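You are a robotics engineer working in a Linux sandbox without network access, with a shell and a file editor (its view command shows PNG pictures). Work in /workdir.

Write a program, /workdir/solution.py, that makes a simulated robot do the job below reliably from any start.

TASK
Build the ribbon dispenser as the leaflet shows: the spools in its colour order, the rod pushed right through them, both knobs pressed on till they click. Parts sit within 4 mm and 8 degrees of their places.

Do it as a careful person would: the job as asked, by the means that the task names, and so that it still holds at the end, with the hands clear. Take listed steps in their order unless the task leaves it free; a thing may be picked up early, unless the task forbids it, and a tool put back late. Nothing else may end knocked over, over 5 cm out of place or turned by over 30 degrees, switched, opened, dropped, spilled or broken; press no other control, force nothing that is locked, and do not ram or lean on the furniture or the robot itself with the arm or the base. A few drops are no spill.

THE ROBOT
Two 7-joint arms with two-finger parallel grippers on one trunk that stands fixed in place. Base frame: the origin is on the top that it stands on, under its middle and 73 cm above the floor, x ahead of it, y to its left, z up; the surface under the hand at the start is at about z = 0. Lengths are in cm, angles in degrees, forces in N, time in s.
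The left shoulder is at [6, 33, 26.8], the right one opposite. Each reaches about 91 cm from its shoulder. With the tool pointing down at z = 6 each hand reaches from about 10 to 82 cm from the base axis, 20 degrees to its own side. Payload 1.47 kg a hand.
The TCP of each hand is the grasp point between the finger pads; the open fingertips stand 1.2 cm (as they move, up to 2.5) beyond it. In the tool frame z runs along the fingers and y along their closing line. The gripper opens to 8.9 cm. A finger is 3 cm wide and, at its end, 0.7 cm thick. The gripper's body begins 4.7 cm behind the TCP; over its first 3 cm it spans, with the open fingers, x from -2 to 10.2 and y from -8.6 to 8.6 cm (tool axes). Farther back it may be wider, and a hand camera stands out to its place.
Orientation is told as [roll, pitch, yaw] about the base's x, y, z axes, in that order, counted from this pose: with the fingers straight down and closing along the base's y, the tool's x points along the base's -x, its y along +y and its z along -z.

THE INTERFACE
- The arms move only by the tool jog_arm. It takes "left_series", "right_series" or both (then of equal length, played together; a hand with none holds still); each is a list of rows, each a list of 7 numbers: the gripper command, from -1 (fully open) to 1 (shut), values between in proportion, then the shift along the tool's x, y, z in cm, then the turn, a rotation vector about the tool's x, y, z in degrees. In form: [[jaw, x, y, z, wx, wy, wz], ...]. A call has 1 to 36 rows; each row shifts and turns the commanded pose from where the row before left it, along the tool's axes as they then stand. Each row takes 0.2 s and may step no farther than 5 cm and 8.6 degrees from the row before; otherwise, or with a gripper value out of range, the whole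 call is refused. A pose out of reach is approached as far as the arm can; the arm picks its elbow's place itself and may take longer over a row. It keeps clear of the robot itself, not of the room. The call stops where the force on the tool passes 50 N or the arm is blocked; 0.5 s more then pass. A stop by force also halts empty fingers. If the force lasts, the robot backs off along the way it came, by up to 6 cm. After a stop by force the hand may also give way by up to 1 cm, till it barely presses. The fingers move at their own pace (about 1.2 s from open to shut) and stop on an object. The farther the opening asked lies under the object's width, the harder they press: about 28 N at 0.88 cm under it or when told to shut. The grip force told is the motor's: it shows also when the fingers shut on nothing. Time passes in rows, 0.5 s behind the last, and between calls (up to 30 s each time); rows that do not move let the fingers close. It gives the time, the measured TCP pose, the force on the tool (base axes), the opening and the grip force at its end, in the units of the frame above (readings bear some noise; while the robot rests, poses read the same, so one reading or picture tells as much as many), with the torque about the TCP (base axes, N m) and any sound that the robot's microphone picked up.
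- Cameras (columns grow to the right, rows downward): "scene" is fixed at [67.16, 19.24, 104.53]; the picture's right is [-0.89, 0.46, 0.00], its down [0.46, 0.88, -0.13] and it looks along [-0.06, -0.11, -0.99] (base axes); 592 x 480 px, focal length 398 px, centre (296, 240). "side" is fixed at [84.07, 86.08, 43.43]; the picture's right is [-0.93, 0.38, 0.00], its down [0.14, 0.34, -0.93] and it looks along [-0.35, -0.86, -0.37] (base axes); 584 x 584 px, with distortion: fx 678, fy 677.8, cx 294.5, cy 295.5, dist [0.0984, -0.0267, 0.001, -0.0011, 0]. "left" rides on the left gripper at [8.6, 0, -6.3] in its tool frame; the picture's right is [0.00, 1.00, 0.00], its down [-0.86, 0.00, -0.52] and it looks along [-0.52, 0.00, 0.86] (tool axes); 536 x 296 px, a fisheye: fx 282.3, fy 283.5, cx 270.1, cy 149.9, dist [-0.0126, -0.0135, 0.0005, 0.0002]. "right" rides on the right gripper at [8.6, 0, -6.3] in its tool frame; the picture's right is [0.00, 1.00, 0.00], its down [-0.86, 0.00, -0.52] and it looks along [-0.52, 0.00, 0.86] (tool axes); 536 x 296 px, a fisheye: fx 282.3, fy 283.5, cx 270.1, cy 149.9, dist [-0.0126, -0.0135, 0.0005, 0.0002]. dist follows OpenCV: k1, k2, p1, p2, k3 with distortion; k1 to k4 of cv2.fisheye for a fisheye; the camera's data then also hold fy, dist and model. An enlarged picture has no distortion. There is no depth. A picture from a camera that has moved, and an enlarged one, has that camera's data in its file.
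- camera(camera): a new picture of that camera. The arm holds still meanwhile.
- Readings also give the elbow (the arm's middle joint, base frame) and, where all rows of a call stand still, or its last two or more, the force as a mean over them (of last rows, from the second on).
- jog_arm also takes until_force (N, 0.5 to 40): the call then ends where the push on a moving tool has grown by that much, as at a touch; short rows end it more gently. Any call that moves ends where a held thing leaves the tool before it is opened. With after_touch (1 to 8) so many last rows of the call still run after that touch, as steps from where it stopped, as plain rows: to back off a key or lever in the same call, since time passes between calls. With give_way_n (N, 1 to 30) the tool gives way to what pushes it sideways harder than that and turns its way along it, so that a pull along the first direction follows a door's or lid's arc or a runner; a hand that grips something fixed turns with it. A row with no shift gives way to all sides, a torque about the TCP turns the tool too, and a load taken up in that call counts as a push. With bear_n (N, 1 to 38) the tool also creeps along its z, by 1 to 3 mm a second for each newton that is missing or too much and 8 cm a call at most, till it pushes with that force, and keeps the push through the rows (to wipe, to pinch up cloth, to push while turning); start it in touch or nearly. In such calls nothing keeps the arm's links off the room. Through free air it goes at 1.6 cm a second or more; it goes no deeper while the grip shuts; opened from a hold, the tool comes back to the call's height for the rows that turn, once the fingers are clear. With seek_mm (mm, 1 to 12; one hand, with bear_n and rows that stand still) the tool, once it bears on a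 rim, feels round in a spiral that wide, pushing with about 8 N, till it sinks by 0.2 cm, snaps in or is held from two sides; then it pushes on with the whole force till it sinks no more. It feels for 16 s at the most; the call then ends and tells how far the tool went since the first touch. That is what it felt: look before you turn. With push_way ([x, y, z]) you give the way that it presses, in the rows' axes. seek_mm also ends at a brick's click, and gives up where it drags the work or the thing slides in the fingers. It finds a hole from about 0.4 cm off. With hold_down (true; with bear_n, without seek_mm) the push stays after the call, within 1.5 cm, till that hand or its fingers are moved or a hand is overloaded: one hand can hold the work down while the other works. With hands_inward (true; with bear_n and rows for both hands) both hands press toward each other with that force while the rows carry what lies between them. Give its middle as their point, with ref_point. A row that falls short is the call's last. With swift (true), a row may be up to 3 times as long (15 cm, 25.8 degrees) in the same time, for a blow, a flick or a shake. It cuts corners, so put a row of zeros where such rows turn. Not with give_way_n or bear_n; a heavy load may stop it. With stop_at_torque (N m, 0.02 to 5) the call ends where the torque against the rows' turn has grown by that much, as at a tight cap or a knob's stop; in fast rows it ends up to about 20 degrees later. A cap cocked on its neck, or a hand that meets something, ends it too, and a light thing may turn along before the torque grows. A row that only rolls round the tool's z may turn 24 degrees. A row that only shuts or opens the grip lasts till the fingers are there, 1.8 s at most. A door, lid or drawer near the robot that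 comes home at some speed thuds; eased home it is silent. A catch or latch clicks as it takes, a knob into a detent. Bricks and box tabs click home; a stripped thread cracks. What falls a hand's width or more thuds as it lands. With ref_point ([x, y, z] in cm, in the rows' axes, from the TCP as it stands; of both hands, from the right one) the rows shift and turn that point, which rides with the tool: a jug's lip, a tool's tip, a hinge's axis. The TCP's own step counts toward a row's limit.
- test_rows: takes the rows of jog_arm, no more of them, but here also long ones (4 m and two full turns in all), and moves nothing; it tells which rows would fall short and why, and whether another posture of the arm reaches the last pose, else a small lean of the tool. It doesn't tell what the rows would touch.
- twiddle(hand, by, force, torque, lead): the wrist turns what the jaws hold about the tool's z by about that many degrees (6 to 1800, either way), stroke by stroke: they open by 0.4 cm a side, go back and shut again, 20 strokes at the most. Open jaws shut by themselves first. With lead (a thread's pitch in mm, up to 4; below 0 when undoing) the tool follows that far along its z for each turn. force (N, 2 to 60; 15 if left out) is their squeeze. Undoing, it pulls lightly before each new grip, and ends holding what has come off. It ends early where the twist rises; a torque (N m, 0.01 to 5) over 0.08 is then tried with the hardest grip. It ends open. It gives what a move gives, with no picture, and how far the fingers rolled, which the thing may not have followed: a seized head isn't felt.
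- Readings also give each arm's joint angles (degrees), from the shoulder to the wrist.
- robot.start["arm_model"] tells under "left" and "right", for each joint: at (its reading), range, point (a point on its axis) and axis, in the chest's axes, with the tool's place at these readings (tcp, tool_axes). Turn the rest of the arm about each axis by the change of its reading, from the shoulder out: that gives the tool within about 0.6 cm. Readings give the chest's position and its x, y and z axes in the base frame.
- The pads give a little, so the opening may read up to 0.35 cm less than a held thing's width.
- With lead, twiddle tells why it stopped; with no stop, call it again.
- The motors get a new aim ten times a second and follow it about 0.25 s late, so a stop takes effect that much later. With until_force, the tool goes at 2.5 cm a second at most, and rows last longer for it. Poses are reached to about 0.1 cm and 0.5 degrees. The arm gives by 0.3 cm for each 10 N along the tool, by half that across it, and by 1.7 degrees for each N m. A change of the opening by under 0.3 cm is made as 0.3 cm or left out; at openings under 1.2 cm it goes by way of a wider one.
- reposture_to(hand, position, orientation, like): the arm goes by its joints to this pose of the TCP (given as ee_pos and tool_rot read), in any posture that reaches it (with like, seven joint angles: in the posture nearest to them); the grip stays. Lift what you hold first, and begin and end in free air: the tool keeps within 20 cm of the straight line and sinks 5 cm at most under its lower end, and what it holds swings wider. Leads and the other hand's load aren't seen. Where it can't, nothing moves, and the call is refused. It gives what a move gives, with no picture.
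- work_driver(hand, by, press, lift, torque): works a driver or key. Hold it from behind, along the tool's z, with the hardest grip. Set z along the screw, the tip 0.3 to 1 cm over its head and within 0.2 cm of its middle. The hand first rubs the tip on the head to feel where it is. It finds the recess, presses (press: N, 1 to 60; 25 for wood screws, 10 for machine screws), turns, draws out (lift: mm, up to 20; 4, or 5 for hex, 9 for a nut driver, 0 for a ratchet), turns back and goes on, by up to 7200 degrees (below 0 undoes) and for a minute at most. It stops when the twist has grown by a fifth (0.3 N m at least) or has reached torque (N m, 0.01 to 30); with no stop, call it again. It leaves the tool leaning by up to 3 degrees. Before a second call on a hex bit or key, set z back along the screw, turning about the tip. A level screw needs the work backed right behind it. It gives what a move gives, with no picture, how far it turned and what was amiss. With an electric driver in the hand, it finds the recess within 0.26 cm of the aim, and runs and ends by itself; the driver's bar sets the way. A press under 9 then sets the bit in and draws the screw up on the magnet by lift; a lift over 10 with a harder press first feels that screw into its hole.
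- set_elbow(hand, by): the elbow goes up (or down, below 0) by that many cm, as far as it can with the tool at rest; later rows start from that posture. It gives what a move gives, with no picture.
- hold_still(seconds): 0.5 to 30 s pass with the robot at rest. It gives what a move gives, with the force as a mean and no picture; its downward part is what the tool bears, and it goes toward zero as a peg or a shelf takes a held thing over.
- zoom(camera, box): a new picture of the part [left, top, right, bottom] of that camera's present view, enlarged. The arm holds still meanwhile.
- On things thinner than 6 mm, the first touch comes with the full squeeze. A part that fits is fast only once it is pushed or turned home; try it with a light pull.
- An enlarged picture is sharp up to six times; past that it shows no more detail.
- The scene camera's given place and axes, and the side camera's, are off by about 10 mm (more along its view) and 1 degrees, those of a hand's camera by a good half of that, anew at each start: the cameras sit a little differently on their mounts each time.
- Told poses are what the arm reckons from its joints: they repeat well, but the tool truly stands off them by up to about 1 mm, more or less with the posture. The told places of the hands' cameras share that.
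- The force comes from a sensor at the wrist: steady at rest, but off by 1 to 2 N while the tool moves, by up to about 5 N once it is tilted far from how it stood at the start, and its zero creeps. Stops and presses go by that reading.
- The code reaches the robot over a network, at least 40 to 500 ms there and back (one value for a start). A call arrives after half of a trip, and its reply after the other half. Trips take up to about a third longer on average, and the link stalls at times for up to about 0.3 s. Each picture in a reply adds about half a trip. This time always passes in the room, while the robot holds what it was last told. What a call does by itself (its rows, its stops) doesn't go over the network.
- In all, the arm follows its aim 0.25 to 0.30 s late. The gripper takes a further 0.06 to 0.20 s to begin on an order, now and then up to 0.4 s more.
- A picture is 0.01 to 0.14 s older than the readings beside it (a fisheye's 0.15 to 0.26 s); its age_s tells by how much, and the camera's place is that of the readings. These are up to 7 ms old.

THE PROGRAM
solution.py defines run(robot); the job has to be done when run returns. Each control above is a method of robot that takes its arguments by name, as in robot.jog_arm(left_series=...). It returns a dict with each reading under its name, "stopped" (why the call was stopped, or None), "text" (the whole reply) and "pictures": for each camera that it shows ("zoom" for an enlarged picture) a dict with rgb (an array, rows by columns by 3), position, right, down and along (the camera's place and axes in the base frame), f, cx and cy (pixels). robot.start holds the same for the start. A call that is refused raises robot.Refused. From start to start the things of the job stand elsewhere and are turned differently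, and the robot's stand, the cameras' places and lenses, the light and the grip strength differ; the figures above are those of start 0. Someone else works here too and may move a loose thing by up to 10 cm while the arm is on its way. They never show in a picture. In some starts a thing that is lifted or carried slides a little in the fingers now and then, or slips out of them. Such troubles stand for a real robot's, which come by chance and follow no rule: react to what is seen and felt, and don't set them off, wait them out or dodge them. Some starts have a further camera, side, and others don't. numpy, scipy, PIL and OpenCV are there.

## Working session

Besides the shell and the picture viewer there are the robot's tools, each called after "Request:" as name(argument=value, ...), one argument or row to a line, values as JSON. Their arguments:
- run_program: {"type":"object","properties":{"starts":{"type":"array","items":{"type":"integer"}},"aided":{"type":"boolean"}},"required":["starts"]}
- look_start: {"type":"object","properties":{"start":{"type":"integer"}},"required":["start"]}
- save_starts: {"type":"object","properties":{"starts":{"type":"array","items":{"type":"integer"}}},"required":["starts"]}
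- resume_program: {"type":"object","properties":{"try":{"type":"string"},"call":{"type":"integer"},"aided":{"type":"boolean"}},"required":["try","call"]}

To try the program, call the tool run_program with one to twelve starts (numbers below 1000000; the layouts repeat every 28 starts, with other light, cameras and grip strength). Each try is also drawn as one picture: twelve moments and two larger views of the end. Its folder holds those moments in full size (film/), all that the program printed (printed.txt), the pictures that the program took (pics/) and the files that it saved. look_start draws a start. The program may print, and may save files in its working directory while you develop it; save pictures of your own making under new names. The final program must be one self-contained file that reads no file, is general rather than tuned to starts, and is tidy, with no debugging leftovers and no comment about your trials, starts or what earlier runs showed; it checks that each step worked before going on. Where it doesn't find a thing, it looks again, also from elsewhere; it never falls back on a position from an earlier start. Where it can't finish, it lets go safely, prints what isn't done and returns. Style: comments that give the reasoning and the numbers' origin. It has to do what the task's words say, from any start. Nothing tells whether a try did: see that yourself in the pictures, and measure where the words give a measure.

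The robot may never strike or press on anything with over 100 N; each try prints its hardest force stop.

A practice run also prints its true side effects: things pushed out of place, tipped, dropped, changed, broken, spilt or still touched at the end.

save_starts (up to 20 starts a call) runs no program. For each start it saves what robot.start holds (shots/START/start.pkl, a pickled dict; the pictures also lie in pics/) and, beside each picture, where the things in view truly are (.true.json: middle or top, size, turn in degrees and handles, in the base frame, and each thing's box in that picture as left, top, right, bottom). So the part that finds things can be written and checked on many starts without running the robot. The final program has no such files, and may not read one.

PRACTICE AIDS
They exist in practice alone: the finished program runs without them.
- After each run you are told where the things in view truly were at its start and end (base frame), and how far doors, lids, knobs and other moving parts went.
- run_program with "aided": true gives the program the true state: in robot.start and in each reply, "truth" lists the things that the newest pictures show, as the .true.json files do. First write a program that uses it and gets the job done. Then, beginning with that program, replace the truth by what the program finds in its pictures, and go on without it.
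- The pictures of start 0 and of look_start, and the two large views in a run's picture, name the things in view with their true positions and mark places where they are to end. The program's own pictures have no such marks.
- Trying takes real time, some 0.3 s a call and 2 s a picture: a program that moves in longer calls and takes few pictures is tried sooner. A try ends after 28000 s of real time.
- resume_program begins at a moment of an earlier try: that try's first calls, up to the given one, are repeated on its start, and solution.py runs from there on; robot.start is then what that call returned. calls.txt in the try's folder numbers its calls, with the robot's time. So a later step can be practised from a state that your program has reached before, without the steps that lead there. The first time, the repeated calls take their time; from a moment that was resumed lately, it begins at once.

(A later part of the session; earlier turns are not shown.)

View /workdir/runs/059_start11204/film.png

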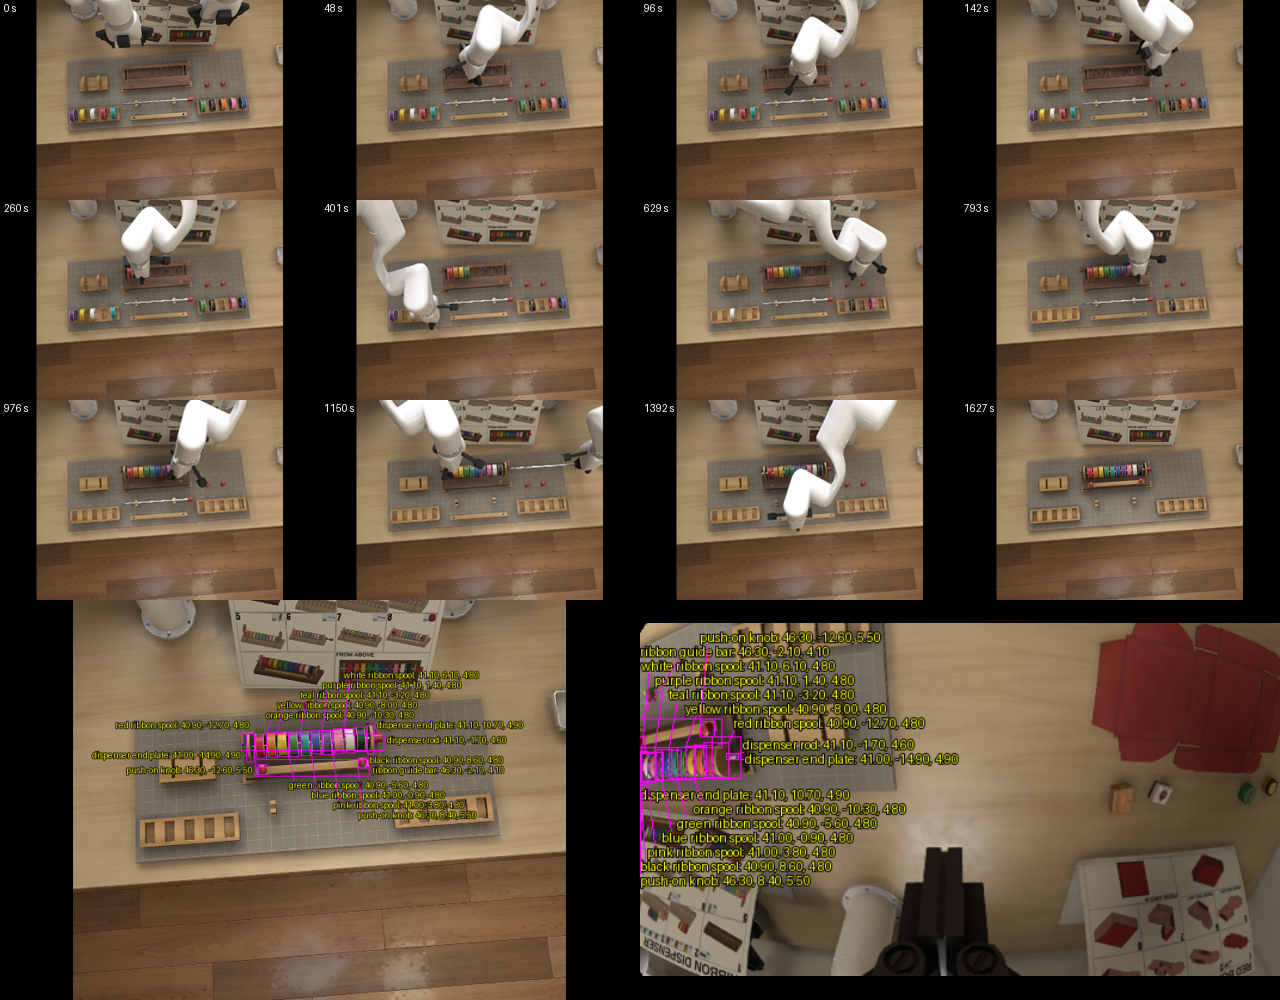

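```bash
cd /workdir; head -c 600 runs/059_start11204/calls.txt; echo; grep -n "met something" -B25 -A25 solution.py | sed -n 1,110p
```

```text
1 0.1 s camera
2 0.4 s camera
3 3.0 s jog_arm
4 5.5 s jog_arm
5 7.7 s jog_arm
6 10.2 s jog_arm
7 12.8 s jog_arm
8 15.1 s jog_arm
9 15.2 s camera
10 15.5 s zoom
11 15.7 s zoom
12 16.0 s zoom
13 16.2 s zoom
14 16.5 s zoom
15 16.7 s zoom
16 17.0 s zoom
17 17.2 s zoom
18 17.4 s zoom
19 22.5 s jog_arm
20 25.0 s jog_arm
21 25.9 s jog_arm
22 27.1 s hold_still
23 27.2 s camera
24 30.7 s jog_arm
25 31.9 s hold_still
26 32.0 s zoom
27 35.6 s jog_arm
28 37.1 s jog_arm
29 38.3 s hold_still
30 38.4 s zoom
31 42.1 s jog_arm
32 43.3 s hold_still
33 43.5 s zoom
34 46.2 s jog_arm
35 47.1 s jog_arm
36 48.0 s jo
1244-        """Up, across and down again, no higher than it takes to clear everything; None if no height does."""
1245-        for height in np.arange(min(hand.tool[2, 3], target[2, 3]), PARK_HEIGHT + 5):
1246-            start, end = (hand.raised(tool, height) for tool in (hand.tool, target))
1247-            way = hand.between(start, end, 1.5)
1248-            stops = [start, *[hand.raised(tool, 0) for tool in way[5:-3:6]], end]
1249-            if all(self.passes(hand, tool) for leg in zip(stops, stops[1:]) for tool in hand.between(*leg, 1.5)):
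1250-                return stops
1251-        return None
1252-
1253-    def follow(self, hand, targets, then=None):
1254-        """Moves through the targets in stretches, between which the elbow is put in order.
1255-
1256-        Left to itself it wanders, in the end to the wall behind. So it is kept straight up or, where the upper
1257-        arm may graze the leaflet on the way or at the pose that it is then to take, steered step by step.
1258-        """
1259-        poses, done = hand.path(targets, 3.5), 0
1260-        tools = [*poses, poses[-1] if then is None else then]
1261-        rooms = np.array([[self.arm_room(hand, tool, swivel) for swivel in SWIVELS] for tool in tools])
1262-        tight = (rooms.min(1) < 1) & [hand.keeps_off_wall(tool, -6) for tool in tools]  # an upright arm can't swivel
1263-        for index, steer in enumerate(tight[1:]):
1264-            if index > done and (steer or index in (done + 9, len(poses) - 1)):
1265-                stretch, done = poses[done + 1:index + 1], index
1266-                if not any(map(self.strays, stretch)):
1267-                    hand.move(*stretch, step=2.0 if hand.load else 3.6)
1268-                elif hand.feel(*stretch, force=LIGHT_TOUCH + 1, step=0.5):
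1269:                    raise Mishap(f"the {hand.side} hand met something")
1270-            if steer:
1271-                self.steer_elbow(hand, rooms[index], rooms[index + 1:][tight[index + 1:]].min(0))
1272-            elif index == done and not tight[index] and self.passes(hand, hand.tool):
1273-                hand.untwist()
1274-
1275-    def steer_elbow(self, hand, here, ahead):
1276-        """To the swivel with the most room, ahead and on the elbow's way to it; of equal ones a near, small one."""
1277-        now = hand.swivel()
1278-        on_the_way = [here[(SWIVELS - now) * (SWIVELS - swivel) <= 0].min() for swivel in SWIVELS]
1279-        effort = (abs(SWIVELS - now) + 2 * abs(SWIVELS)) / 600 + abs(SWIVELS) * list(map(hand.turns_root_back, SWIVELS))
1280-        hand.swing_elbow(SWIVELS[np.argmax(np.minimum(ahead, on_the_way) - effort)])
1281-
1282-    def travel(self, hand, target, then=None, alone=True):
1283-        """Brings the hand to the target; unless it is a helper, the other hand makes way first."""
1284-        for other in self.hands:
1285-            if alone and other is not hand:
1286-                self.park(other)
1287-        ends = self.route(hand, target)
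1288-        if ends is None:
1289-            raise Mishap(f"no free way for the {hand.side} hand")
1290-        self.away.discard(hand)
1291-        self.follow(hand, [*ends, target], then)
1292-
1293-    def park(self, hand):
1294-        """Out to its own side, clear of the other arm and of the scene camera's view, with the upper arm upright."""
--
1801-        screens = self.things(mark) + ([Thing(hand.load.shape, hand.tool @ hand.load.frame)] if hand.load else [])
1802-        slack, pivot = (0.05, 0.05, 1e-4, 1e-4, 1e-4, doubt), pose(hand.tool[:3, 3])
1803-        guess = hand.base @ inverse(self.base.frame) @ mark.frame
1804-        fit = Fit(mark.shape, guess, views, slack, screens, 0.07, pivot)
1805-        frames = [pivot @ turn(Z, spin) @ inverse(pivot) @ guess for spin in spread(2 * doubt, 0.25)]
1806-        moved = best_fit(mark.shape, frames, grid(spread(0.6, 0.04), spread(0.6, 0.04), [0]), views, slack, screens,
1807-                         blur=0.03, pivot=pivot)
1808-        if moved.quality > fit.quality + max(0.03, 12 / (fit.count + 1)):  # a dozen points may agree by chance
1809-            fit = moved
1810-        if fit.quality > SEEN:
1811-            self.move_base(fit.frame @ inverse(guess))
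1812-        elif fit.quality < 0.2 and fit.count > 80:
1813-            raise Mishap("the base isn't where it was")
1814-
1815-    # ---- Taking and setting down
1816-
1817-    def pick(self, hand, part, grasp, tool):
1818-        hand.opening = opening = grasp.width + (1.2 if self.way_in(tool, grasp.width + 1.2, part) else 0.6)
1819-        self.travel(hand, tool @ shift(z=-5), then=tool)
1820-        before = part.frame
1821-        self.measure(hand, part, 0.02)
1822-        tool = part.nearest_alike(part.frame, before) @ inverse(before) @ tool
1823-        stopped = (hand.feel(tool @ shift(z=-4), tool @ shift(z=-0.6), force=6, step=0.5)
1824-                   or hand.feel(tool, force=6, step=0.2))
1825-        if apart(hand.tool, tool)[0] > 0.4:
1826:            raise Mishap(f"the fingers met something on the way to the {part.name}")
1827-        if stopped:  # on the mat
1828-            hand.move(shift(z=0.15) @ hand.tool)
1829-        hand.set_opening(grasp.width - 1.0)
1830-        if not -0.4 < hand.width - grasp.width < 0.2:  # the pads give
1831-            hand.set_opening(opening)
1832-            raise Mishap(f"the fingers missed the {part.name}")
1833-        hand.load, part.frame = Thing(part.shape, inverse(hand.tool) @ part.frame), None
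1834-
1835-    def lift(self, hand, part):
1836-        if hand.feel(shift(z=2.5) @ hand.aim, force=FIRM_TOUCH + 3, step=0.5):
1837-            self.let_go(hand, part)
1838-            raise Mishap(f"the {part.name} is stuck")
1839-
1840-    def lower(self, hand, part, seat, place):
1841-        """Sets the held part into its pocket or on to its pins: by sight, and then by feel."""
1842-        def height():
1843-            return part.off(hand.tool @ hand.load.frame, hand.base @ seat)[1]
1844-
1845-        up, lever = shift(z=part.kind.hover), part.shape.bounds.half.max()
1846-        # Once the bar is on, it hides the base near the pins and serves as the mark instead.
1847-        mark = next((other for other in self.parts if other.kind is BARS and other.done), self.base)
1848-        place = self.tool_for(hand, part, hand.base @ seat, place)
1849-        self.travel(hand, shift(z=1.5) @ up @ place, then=place)
1850-        for x, y in AIMS:
1851-            if hand.feel(up @ place, force=6, step=0.4):  # it has slid down in the fingers
--
1905-        if len(views) < 2:
1906-            return 0
1907-        slot = helper.base @ plate.seat @ shift(z=-AXLE_Z)  # the plate may lean in it
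1908-        hole = best_fit(PLATE, [slot @ turn(X, tilt) @ shift(z=AXLE_Z) for tilt in spread(9, 3)],
1909-                        grid(*[spread(0.3, 0.06)] * 3), views,
1910-                        (0.1, 0.1, 0.1, 1, 0.3, 0.3), self.things(plate), blur=0.05)
```

```bash
cd /workdir; python3 - <<'E'
from PIL import Image, ImageDraw
import glob
ds=sorted(glob.glob('runs/059_start*'))
ims=[]
for d in ds:
    f=sorted(glob.glob(d+'/film/11_*.png'))[0]
    im=Image.open(f).convert('RGB'); 
    ImageDraw.Draw(im).text((5,5),d[-5:],fill=(255,255,0))
    ims.append(im)
w,h=ims[0].size
print(w,h,[i.size for i in ims])
W=Image.new('RGB',(4*480,3*390))
for i,im in enumerate(ims):
    im.thumbnail((480,390)); W.paste(im,((i%4)*480,(i//4)*390))
W.save('ends059.png')
E
```

```text
640 400 [(640, 400), (640, 400), (640, 400), (640, 400), (640, 400), (640, 400), (640, 400), (640, 400), (640, 400), (640, 400)]
```

View /workdir/ends059.png

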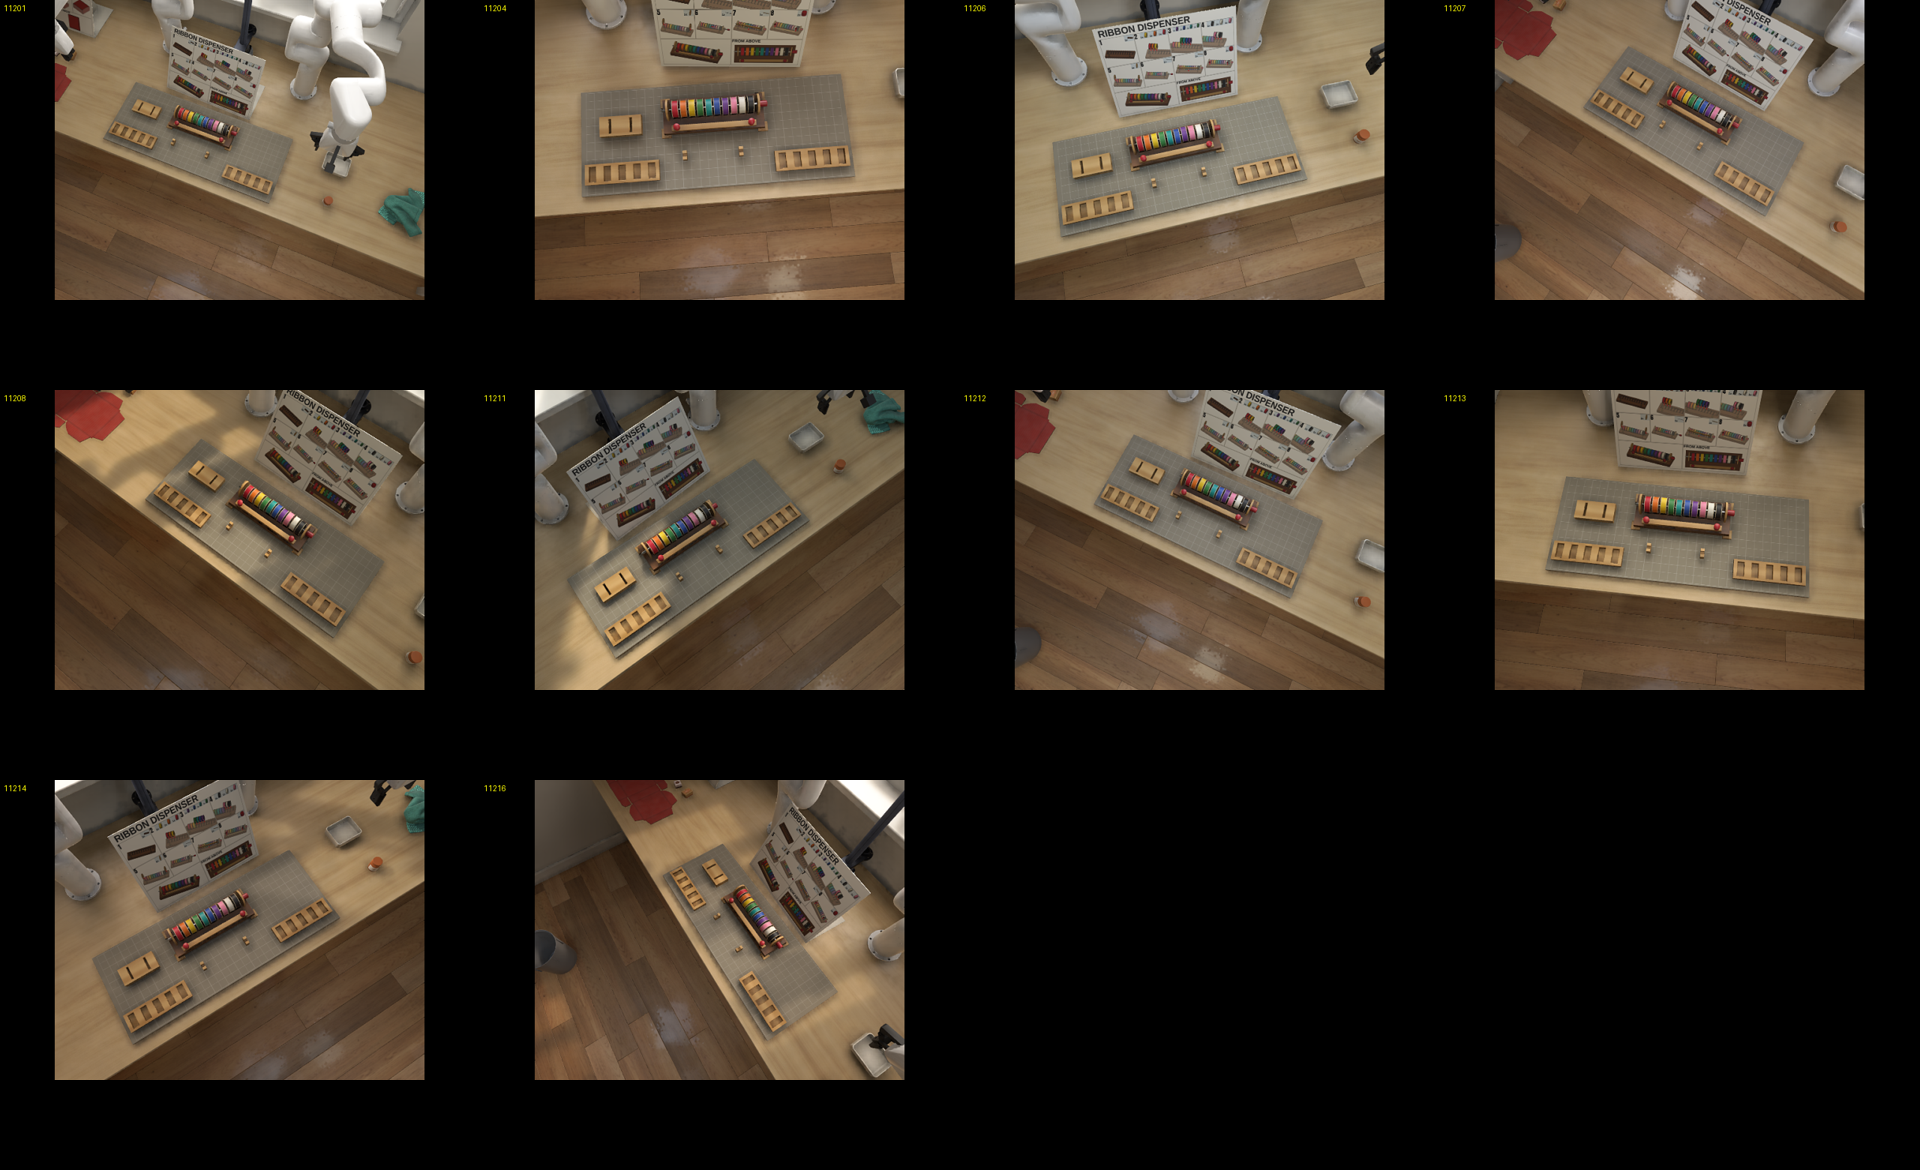

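```bash
cd /workdir; cat sheet.py; ls runs/059_start11204/film runs/059_start11206/film; awk '$2>1180 && $2<1480' runs/059_start11204/calls.txt | awk '{printf "%s:%s:%s ", $1,$2,substr($4,1,4)}'; echo; ls runs/059_start11204/pics | wc -l
```

```text
# sheet.py DIR T0 T1 OUT [skip scene mosaics] -> contact sheet of hand pictures between these times
import sys,glob,json
from PIL import Image,ImageDraw
d,t0,t1,out=sys.argv[1],float(sys.argv[2]),float(sys.argv[3]),sys.argv[4]
calls=[l.split() for l in open(d+'/calls.txt') if l.split()[0].isdigit()]
shots=[(int(c[0]),float(c[1])) for c in calls if c[3] in('zoom','camera')]
fs=sorted((f for f in glob.glob(d+'/pics/*.png') if not f.split('/')[-1].startswith('000_')),key=lambda f:int(f.split('/')[-1].split('_')[0]))
sel=[]
for (n,t),f in zip(shots,fs):
    if t0<=t<=t1:
        j=json.load(open(f[:-4]+'.json'))
        p=j.get('position')
        if p is None or p[2]>80: continue
        sel.append((n,t,f,p))
print(len(sel))
W,H,C=256,200,6
im=Image.new('RGB',(W*C,H*((len(sel)+C-1)//C)))
for k,(n,t,f,p) in enumerate(sel):
    a=Image.open(f).convert('RGB'); a.thumbnail((W,H)); im.paste(a,(k%C*W,k//C*H))
    ImageDraw.Draw(im).text((k%C*W+2,k//C*H+2),f'#{n} {t:.0f}s {[round(v) for v in p]}',fill='yellow')
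im.save(out)
runs/059_start11204/film:
00_0s.png
01_48s.png
02_96s.png
03_142s.png
04_260s.png
05_401s.png
06_629s.png
07_793s.png
08_976s.png
09_1150s.png
10_1392s.png
11_1627s.png

runs/059_start11206/film:
00_0s.png
01_39s.png
02_85s.png
03_120s.png
04_211s.png
05_292s.png
06_457s.png
07_629s.png
08_778s.png
09_918s.png
10_1107s.png
11_1275s.png
695:1185.7:jog_ 696:1187.6:jog_ 697:1188.7:hold 698:1188.9:zoom 699:1195.7:jog_ 700:1200.2:jog_ 701:1201.9:jog_ 702:1203.6:jog_ 703:1206.8:jog_ 704:1207.7:jog_ 705:1208.7:jog_ 706:1209.7:jog_ 707:1210.7:jog_ 708:1211.6:jog_ 709:1212.8:hold 710:1213.0:zoom 711:1214.1:jog_ 712:1215.0:jog_ 713:1215.9:jog_ 714:1216.8:jog_ 715:1217.8:jog_ 716:1218.7:jog_ 717:1219.6:jog_ 718:1220.8:hold 719:1220.9:zoom 720:1223.2:jog_ 721:1224.4:hold 722:1224.6:zoom 723:1228.9:jog_ 724:1231.2:jog_ 725:1233.9:jog_ 726:1235.4:repo 727:1238.0:jog_ 728:1239.8:jog_ 729:1241.0:hold 730:1241.1:zoom 731:1243.9:jog_ 732:1245.6:jog_ 733:1247.1:jog_ 734:1249.9:jog_ 735:1252.4:jog_ 736:1253.9:jog_ 737:1254.1:came 738:1254.4:zoom 739:1254.6:zoom 740:1254.8:zoom 741:1255.1:zoom 742:1255.3:zoom 743:1255.6:zoom 744:1255.8:zoom 745:1256.1:zoom 746:1256.4:zoom 747:1262.6:jog_ 748:1265.1:jog_ 749:1266.0:jog_ 750:1267.2:hold 751:1267.3:zoom 752:1270.1:jog_ 753:1272.0:jog_ 754:1273.2:hold 755:1273.3:zoom 756:1276.1:jog_ 757:1278.0:jog_ 758:1279.2:hold 759:1279.3:zoom 760:1296.8:jog_ 761:1299.3:jog_ 762:1300.6:jog_ 763:1304.2:jog_ 764:1305.6:repo 765:1307.3:jog_ 766:1308.3:jog_ 767:1309.4:jog_ 768:1310.5:jog_ 769:1311.4:jog_ 770:1312.5:jog_ 771:1313.6:jog_ 772:1314.5:jog_ 773:1315.4:jog_ 774:1316.6:hold 775:1316.7:zoom 776:1317.9:jog_ 777:1319.6:jog_ 778:1320.7:jog_ 779:1321.7:jog_ 780:1322.8:jog_ 781:1323.8:jog_ 782:1324.9:jog_ 783:1325.9:jog_ 784:1326.8:jog_ 785:1327.8:jog_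 786:1328.7:jog_ 787:1329.6:jog_ 788:1330.5:jog_ 789:1331.4:jog_ 790:1332.3:jog_ 791:1333.5:hold 792:1333.6:zoom 793:1335.5:repo 794:1336.5:jog_ 795:1337.4:jog_ 796:1338.3:jog_ 797:1339.2:jog_ 798:1340.2:jog_ 799:1341.2:jog_ 800:1342.7:repo 801:1343.6:jog_ 802:1344.5:jog_ 803:1345.5:jog_ 804:1346.4:jog_ 805:1347.5:jog_ 806:1348.6:repo 807:1349.5:jog_ 808:1351.3:jog_ 809:1352.3:jog_ 810:1353.2:jog_ 811:1354.4:hold 812:1354.5:zoom 813:1359.4:jog_ 814:1360.3:jog_ 815:1361.3:jog_ 816:1363.0:jog_ 817:1363.9:jog_ 818:1364.9:jog_ 819:1366.6:jog_ 820:1367.7:jog_ 821:1368.7:jog_ 822:1369.6:jog_ 823:1370.5:jog_ 824:1371.6:repo 825:1372.5:jog_ 826:1373.5:jog_ 827:1374.4:jog_ 828:1375.4:jog_ 829:1376.3:jog_ 830:1377.3:jog_ 831:1378.2:jog_ 832:1379.2:repo 833:1380.2:jog_ 834:1381.1:jog_ 835:1382.2:hold 836:1382.4:zoom 837:1385.1:jog_ 838:1386.4:jog_ 839:1388.3:jog_ 840:1390.0:jog_ 841:1391.6:repo 842:1392.7:jog_ 843:1393.8:jog_ 844:1394.9:jog_ 845:1396.0:jog_ 846:1397.2:jog_ 847:1398.3:jog_ 848:1399.4:jog_ 849:1400.5:jog_ 850:1401.6:jog_ 851:1403.2:jog_ 852:1404.3:hold 853:1404.5:zoom 854:1405.9:hold 855:1406.1:came 856:1407.6:jog_ 857:1412.1:jog_ 858:1413.6:jog_ 859:1415.3:jog_ 860:1416.5:hold 861:1416.6:zoom 862:1418.0:jog_ 863:1419.1:jog_ 864:1420.0:jog_ 865:1422.5:jog_ 866:1425.0:jog_ 867:1425.9:jog_ 868:1428.7:jog_ 869:1431.2:jog_ 870:1432.5:jog_ 871:1433.8:jog_ 872:1437.4:jog_ 873:1438.3:jog_ 874:1439.2:jog_ 875:1440.1:jog_ 876:1441.0:jog_ 877:1442.1:jog_ 878:1443.8:jog_ 879:1447.1:jog_ 880:1449.6:jog_ 881:1450.6:jog_ 882:1453.3:jog_ 883:1455.5:jog_ 884:1456.6:hold 885:1456.8:zoom 886:1459.5:jog_ 887:1460.8:jog_ 888:1462.7:jog_ 889:1464.4:jog_ 890:1467.4:jog_ 891:1468.5:jog_ 892:1469.6:jog_ 893:1470.7:jog_ 894:1471.9:jog_ 895:1473.0:jog_ 896:1474.1:jog_ 897:1475.2:jog_ 898:1476.3:jog_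 899:1477.2:jog_ 900:1478.8:jog_ 901:1479.9:hold 
340
```

View /workdir/runs/059_start11206/film.png

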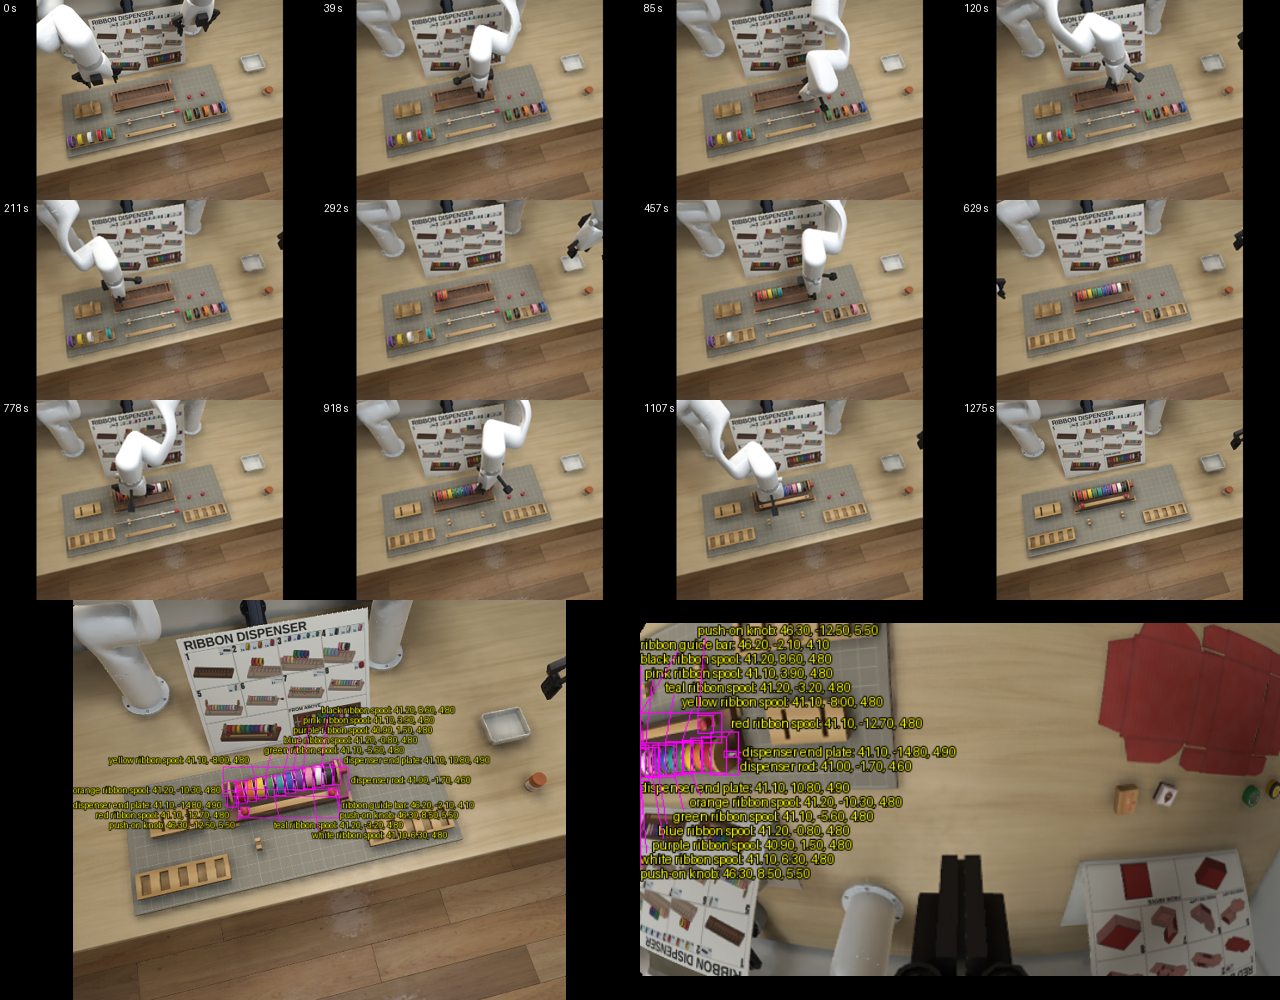

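```bash
cd /workdir; python3 sheet.py runs/059_start11204 1235 1420 s11204.png; python3 - <<'E'
from PIL import Image, ImageDraw
import glob
a=[('runs/059_start11206/film/08_778s.png'),('runs/059_start11206/film/09_918s.png'),('runs/059_start11204/film/09_1150s.png'),('runs/059_start11204/film/10_1392s.png')]
W=Image.new('RGB',(1280,800))
for i,f in enumerate(a):
    im=Image.open(f).convert('RGB'); ImageDraw.Draw(im).text((5,5),f[9:],fill='yellow'); W.paste(im,((i%2)*640,(i//2)*400))
W.save('bars059.png')
E
```

```text
11
```

View /workdir/s11204.png

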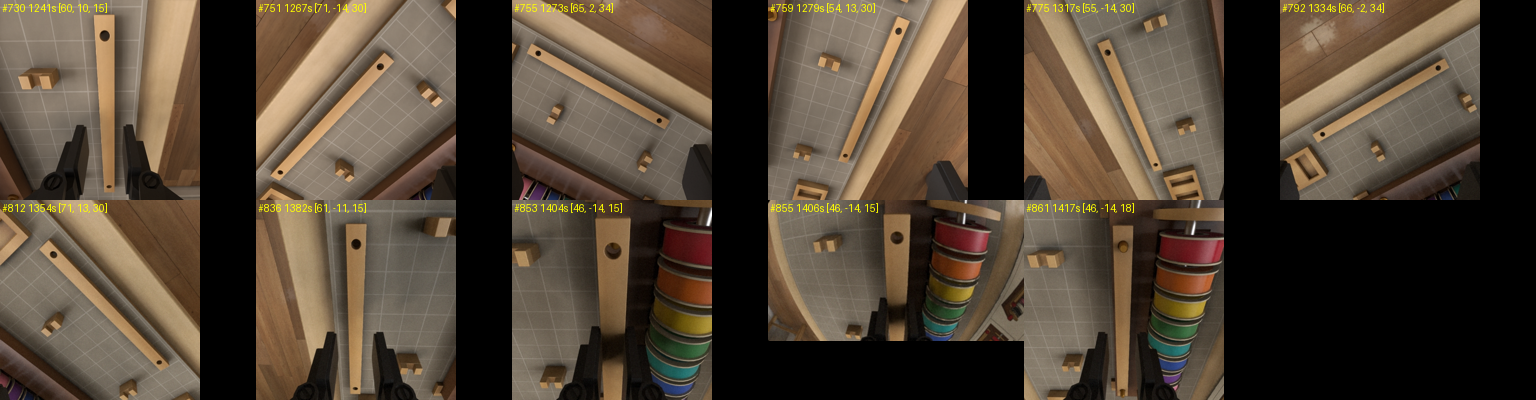

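View /workdir/bars059.png

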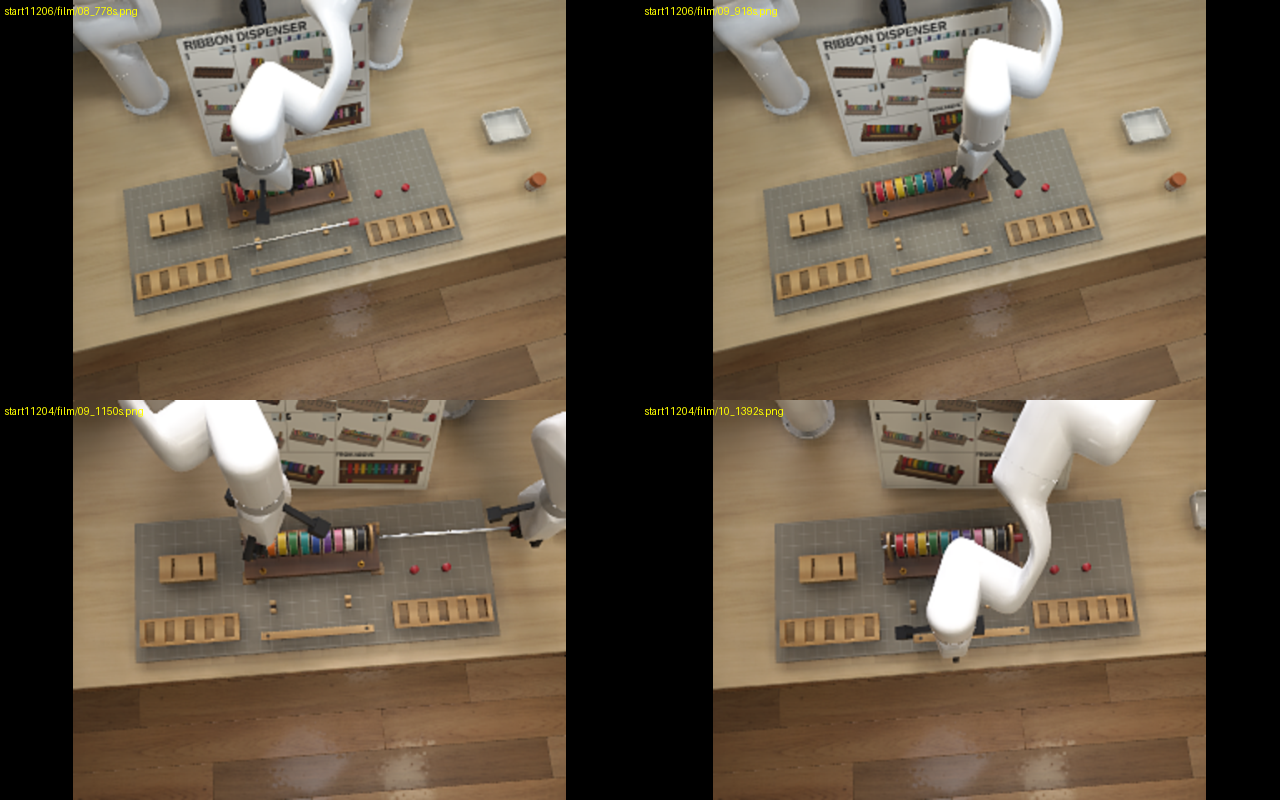

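```bash
cd /workdir; python3 sheet.py runs/059_start11206 915 1110 s11206.png; python3 sheet.py runs/059_start11204 420 640 s11204b.png
```

```text
13
16
```

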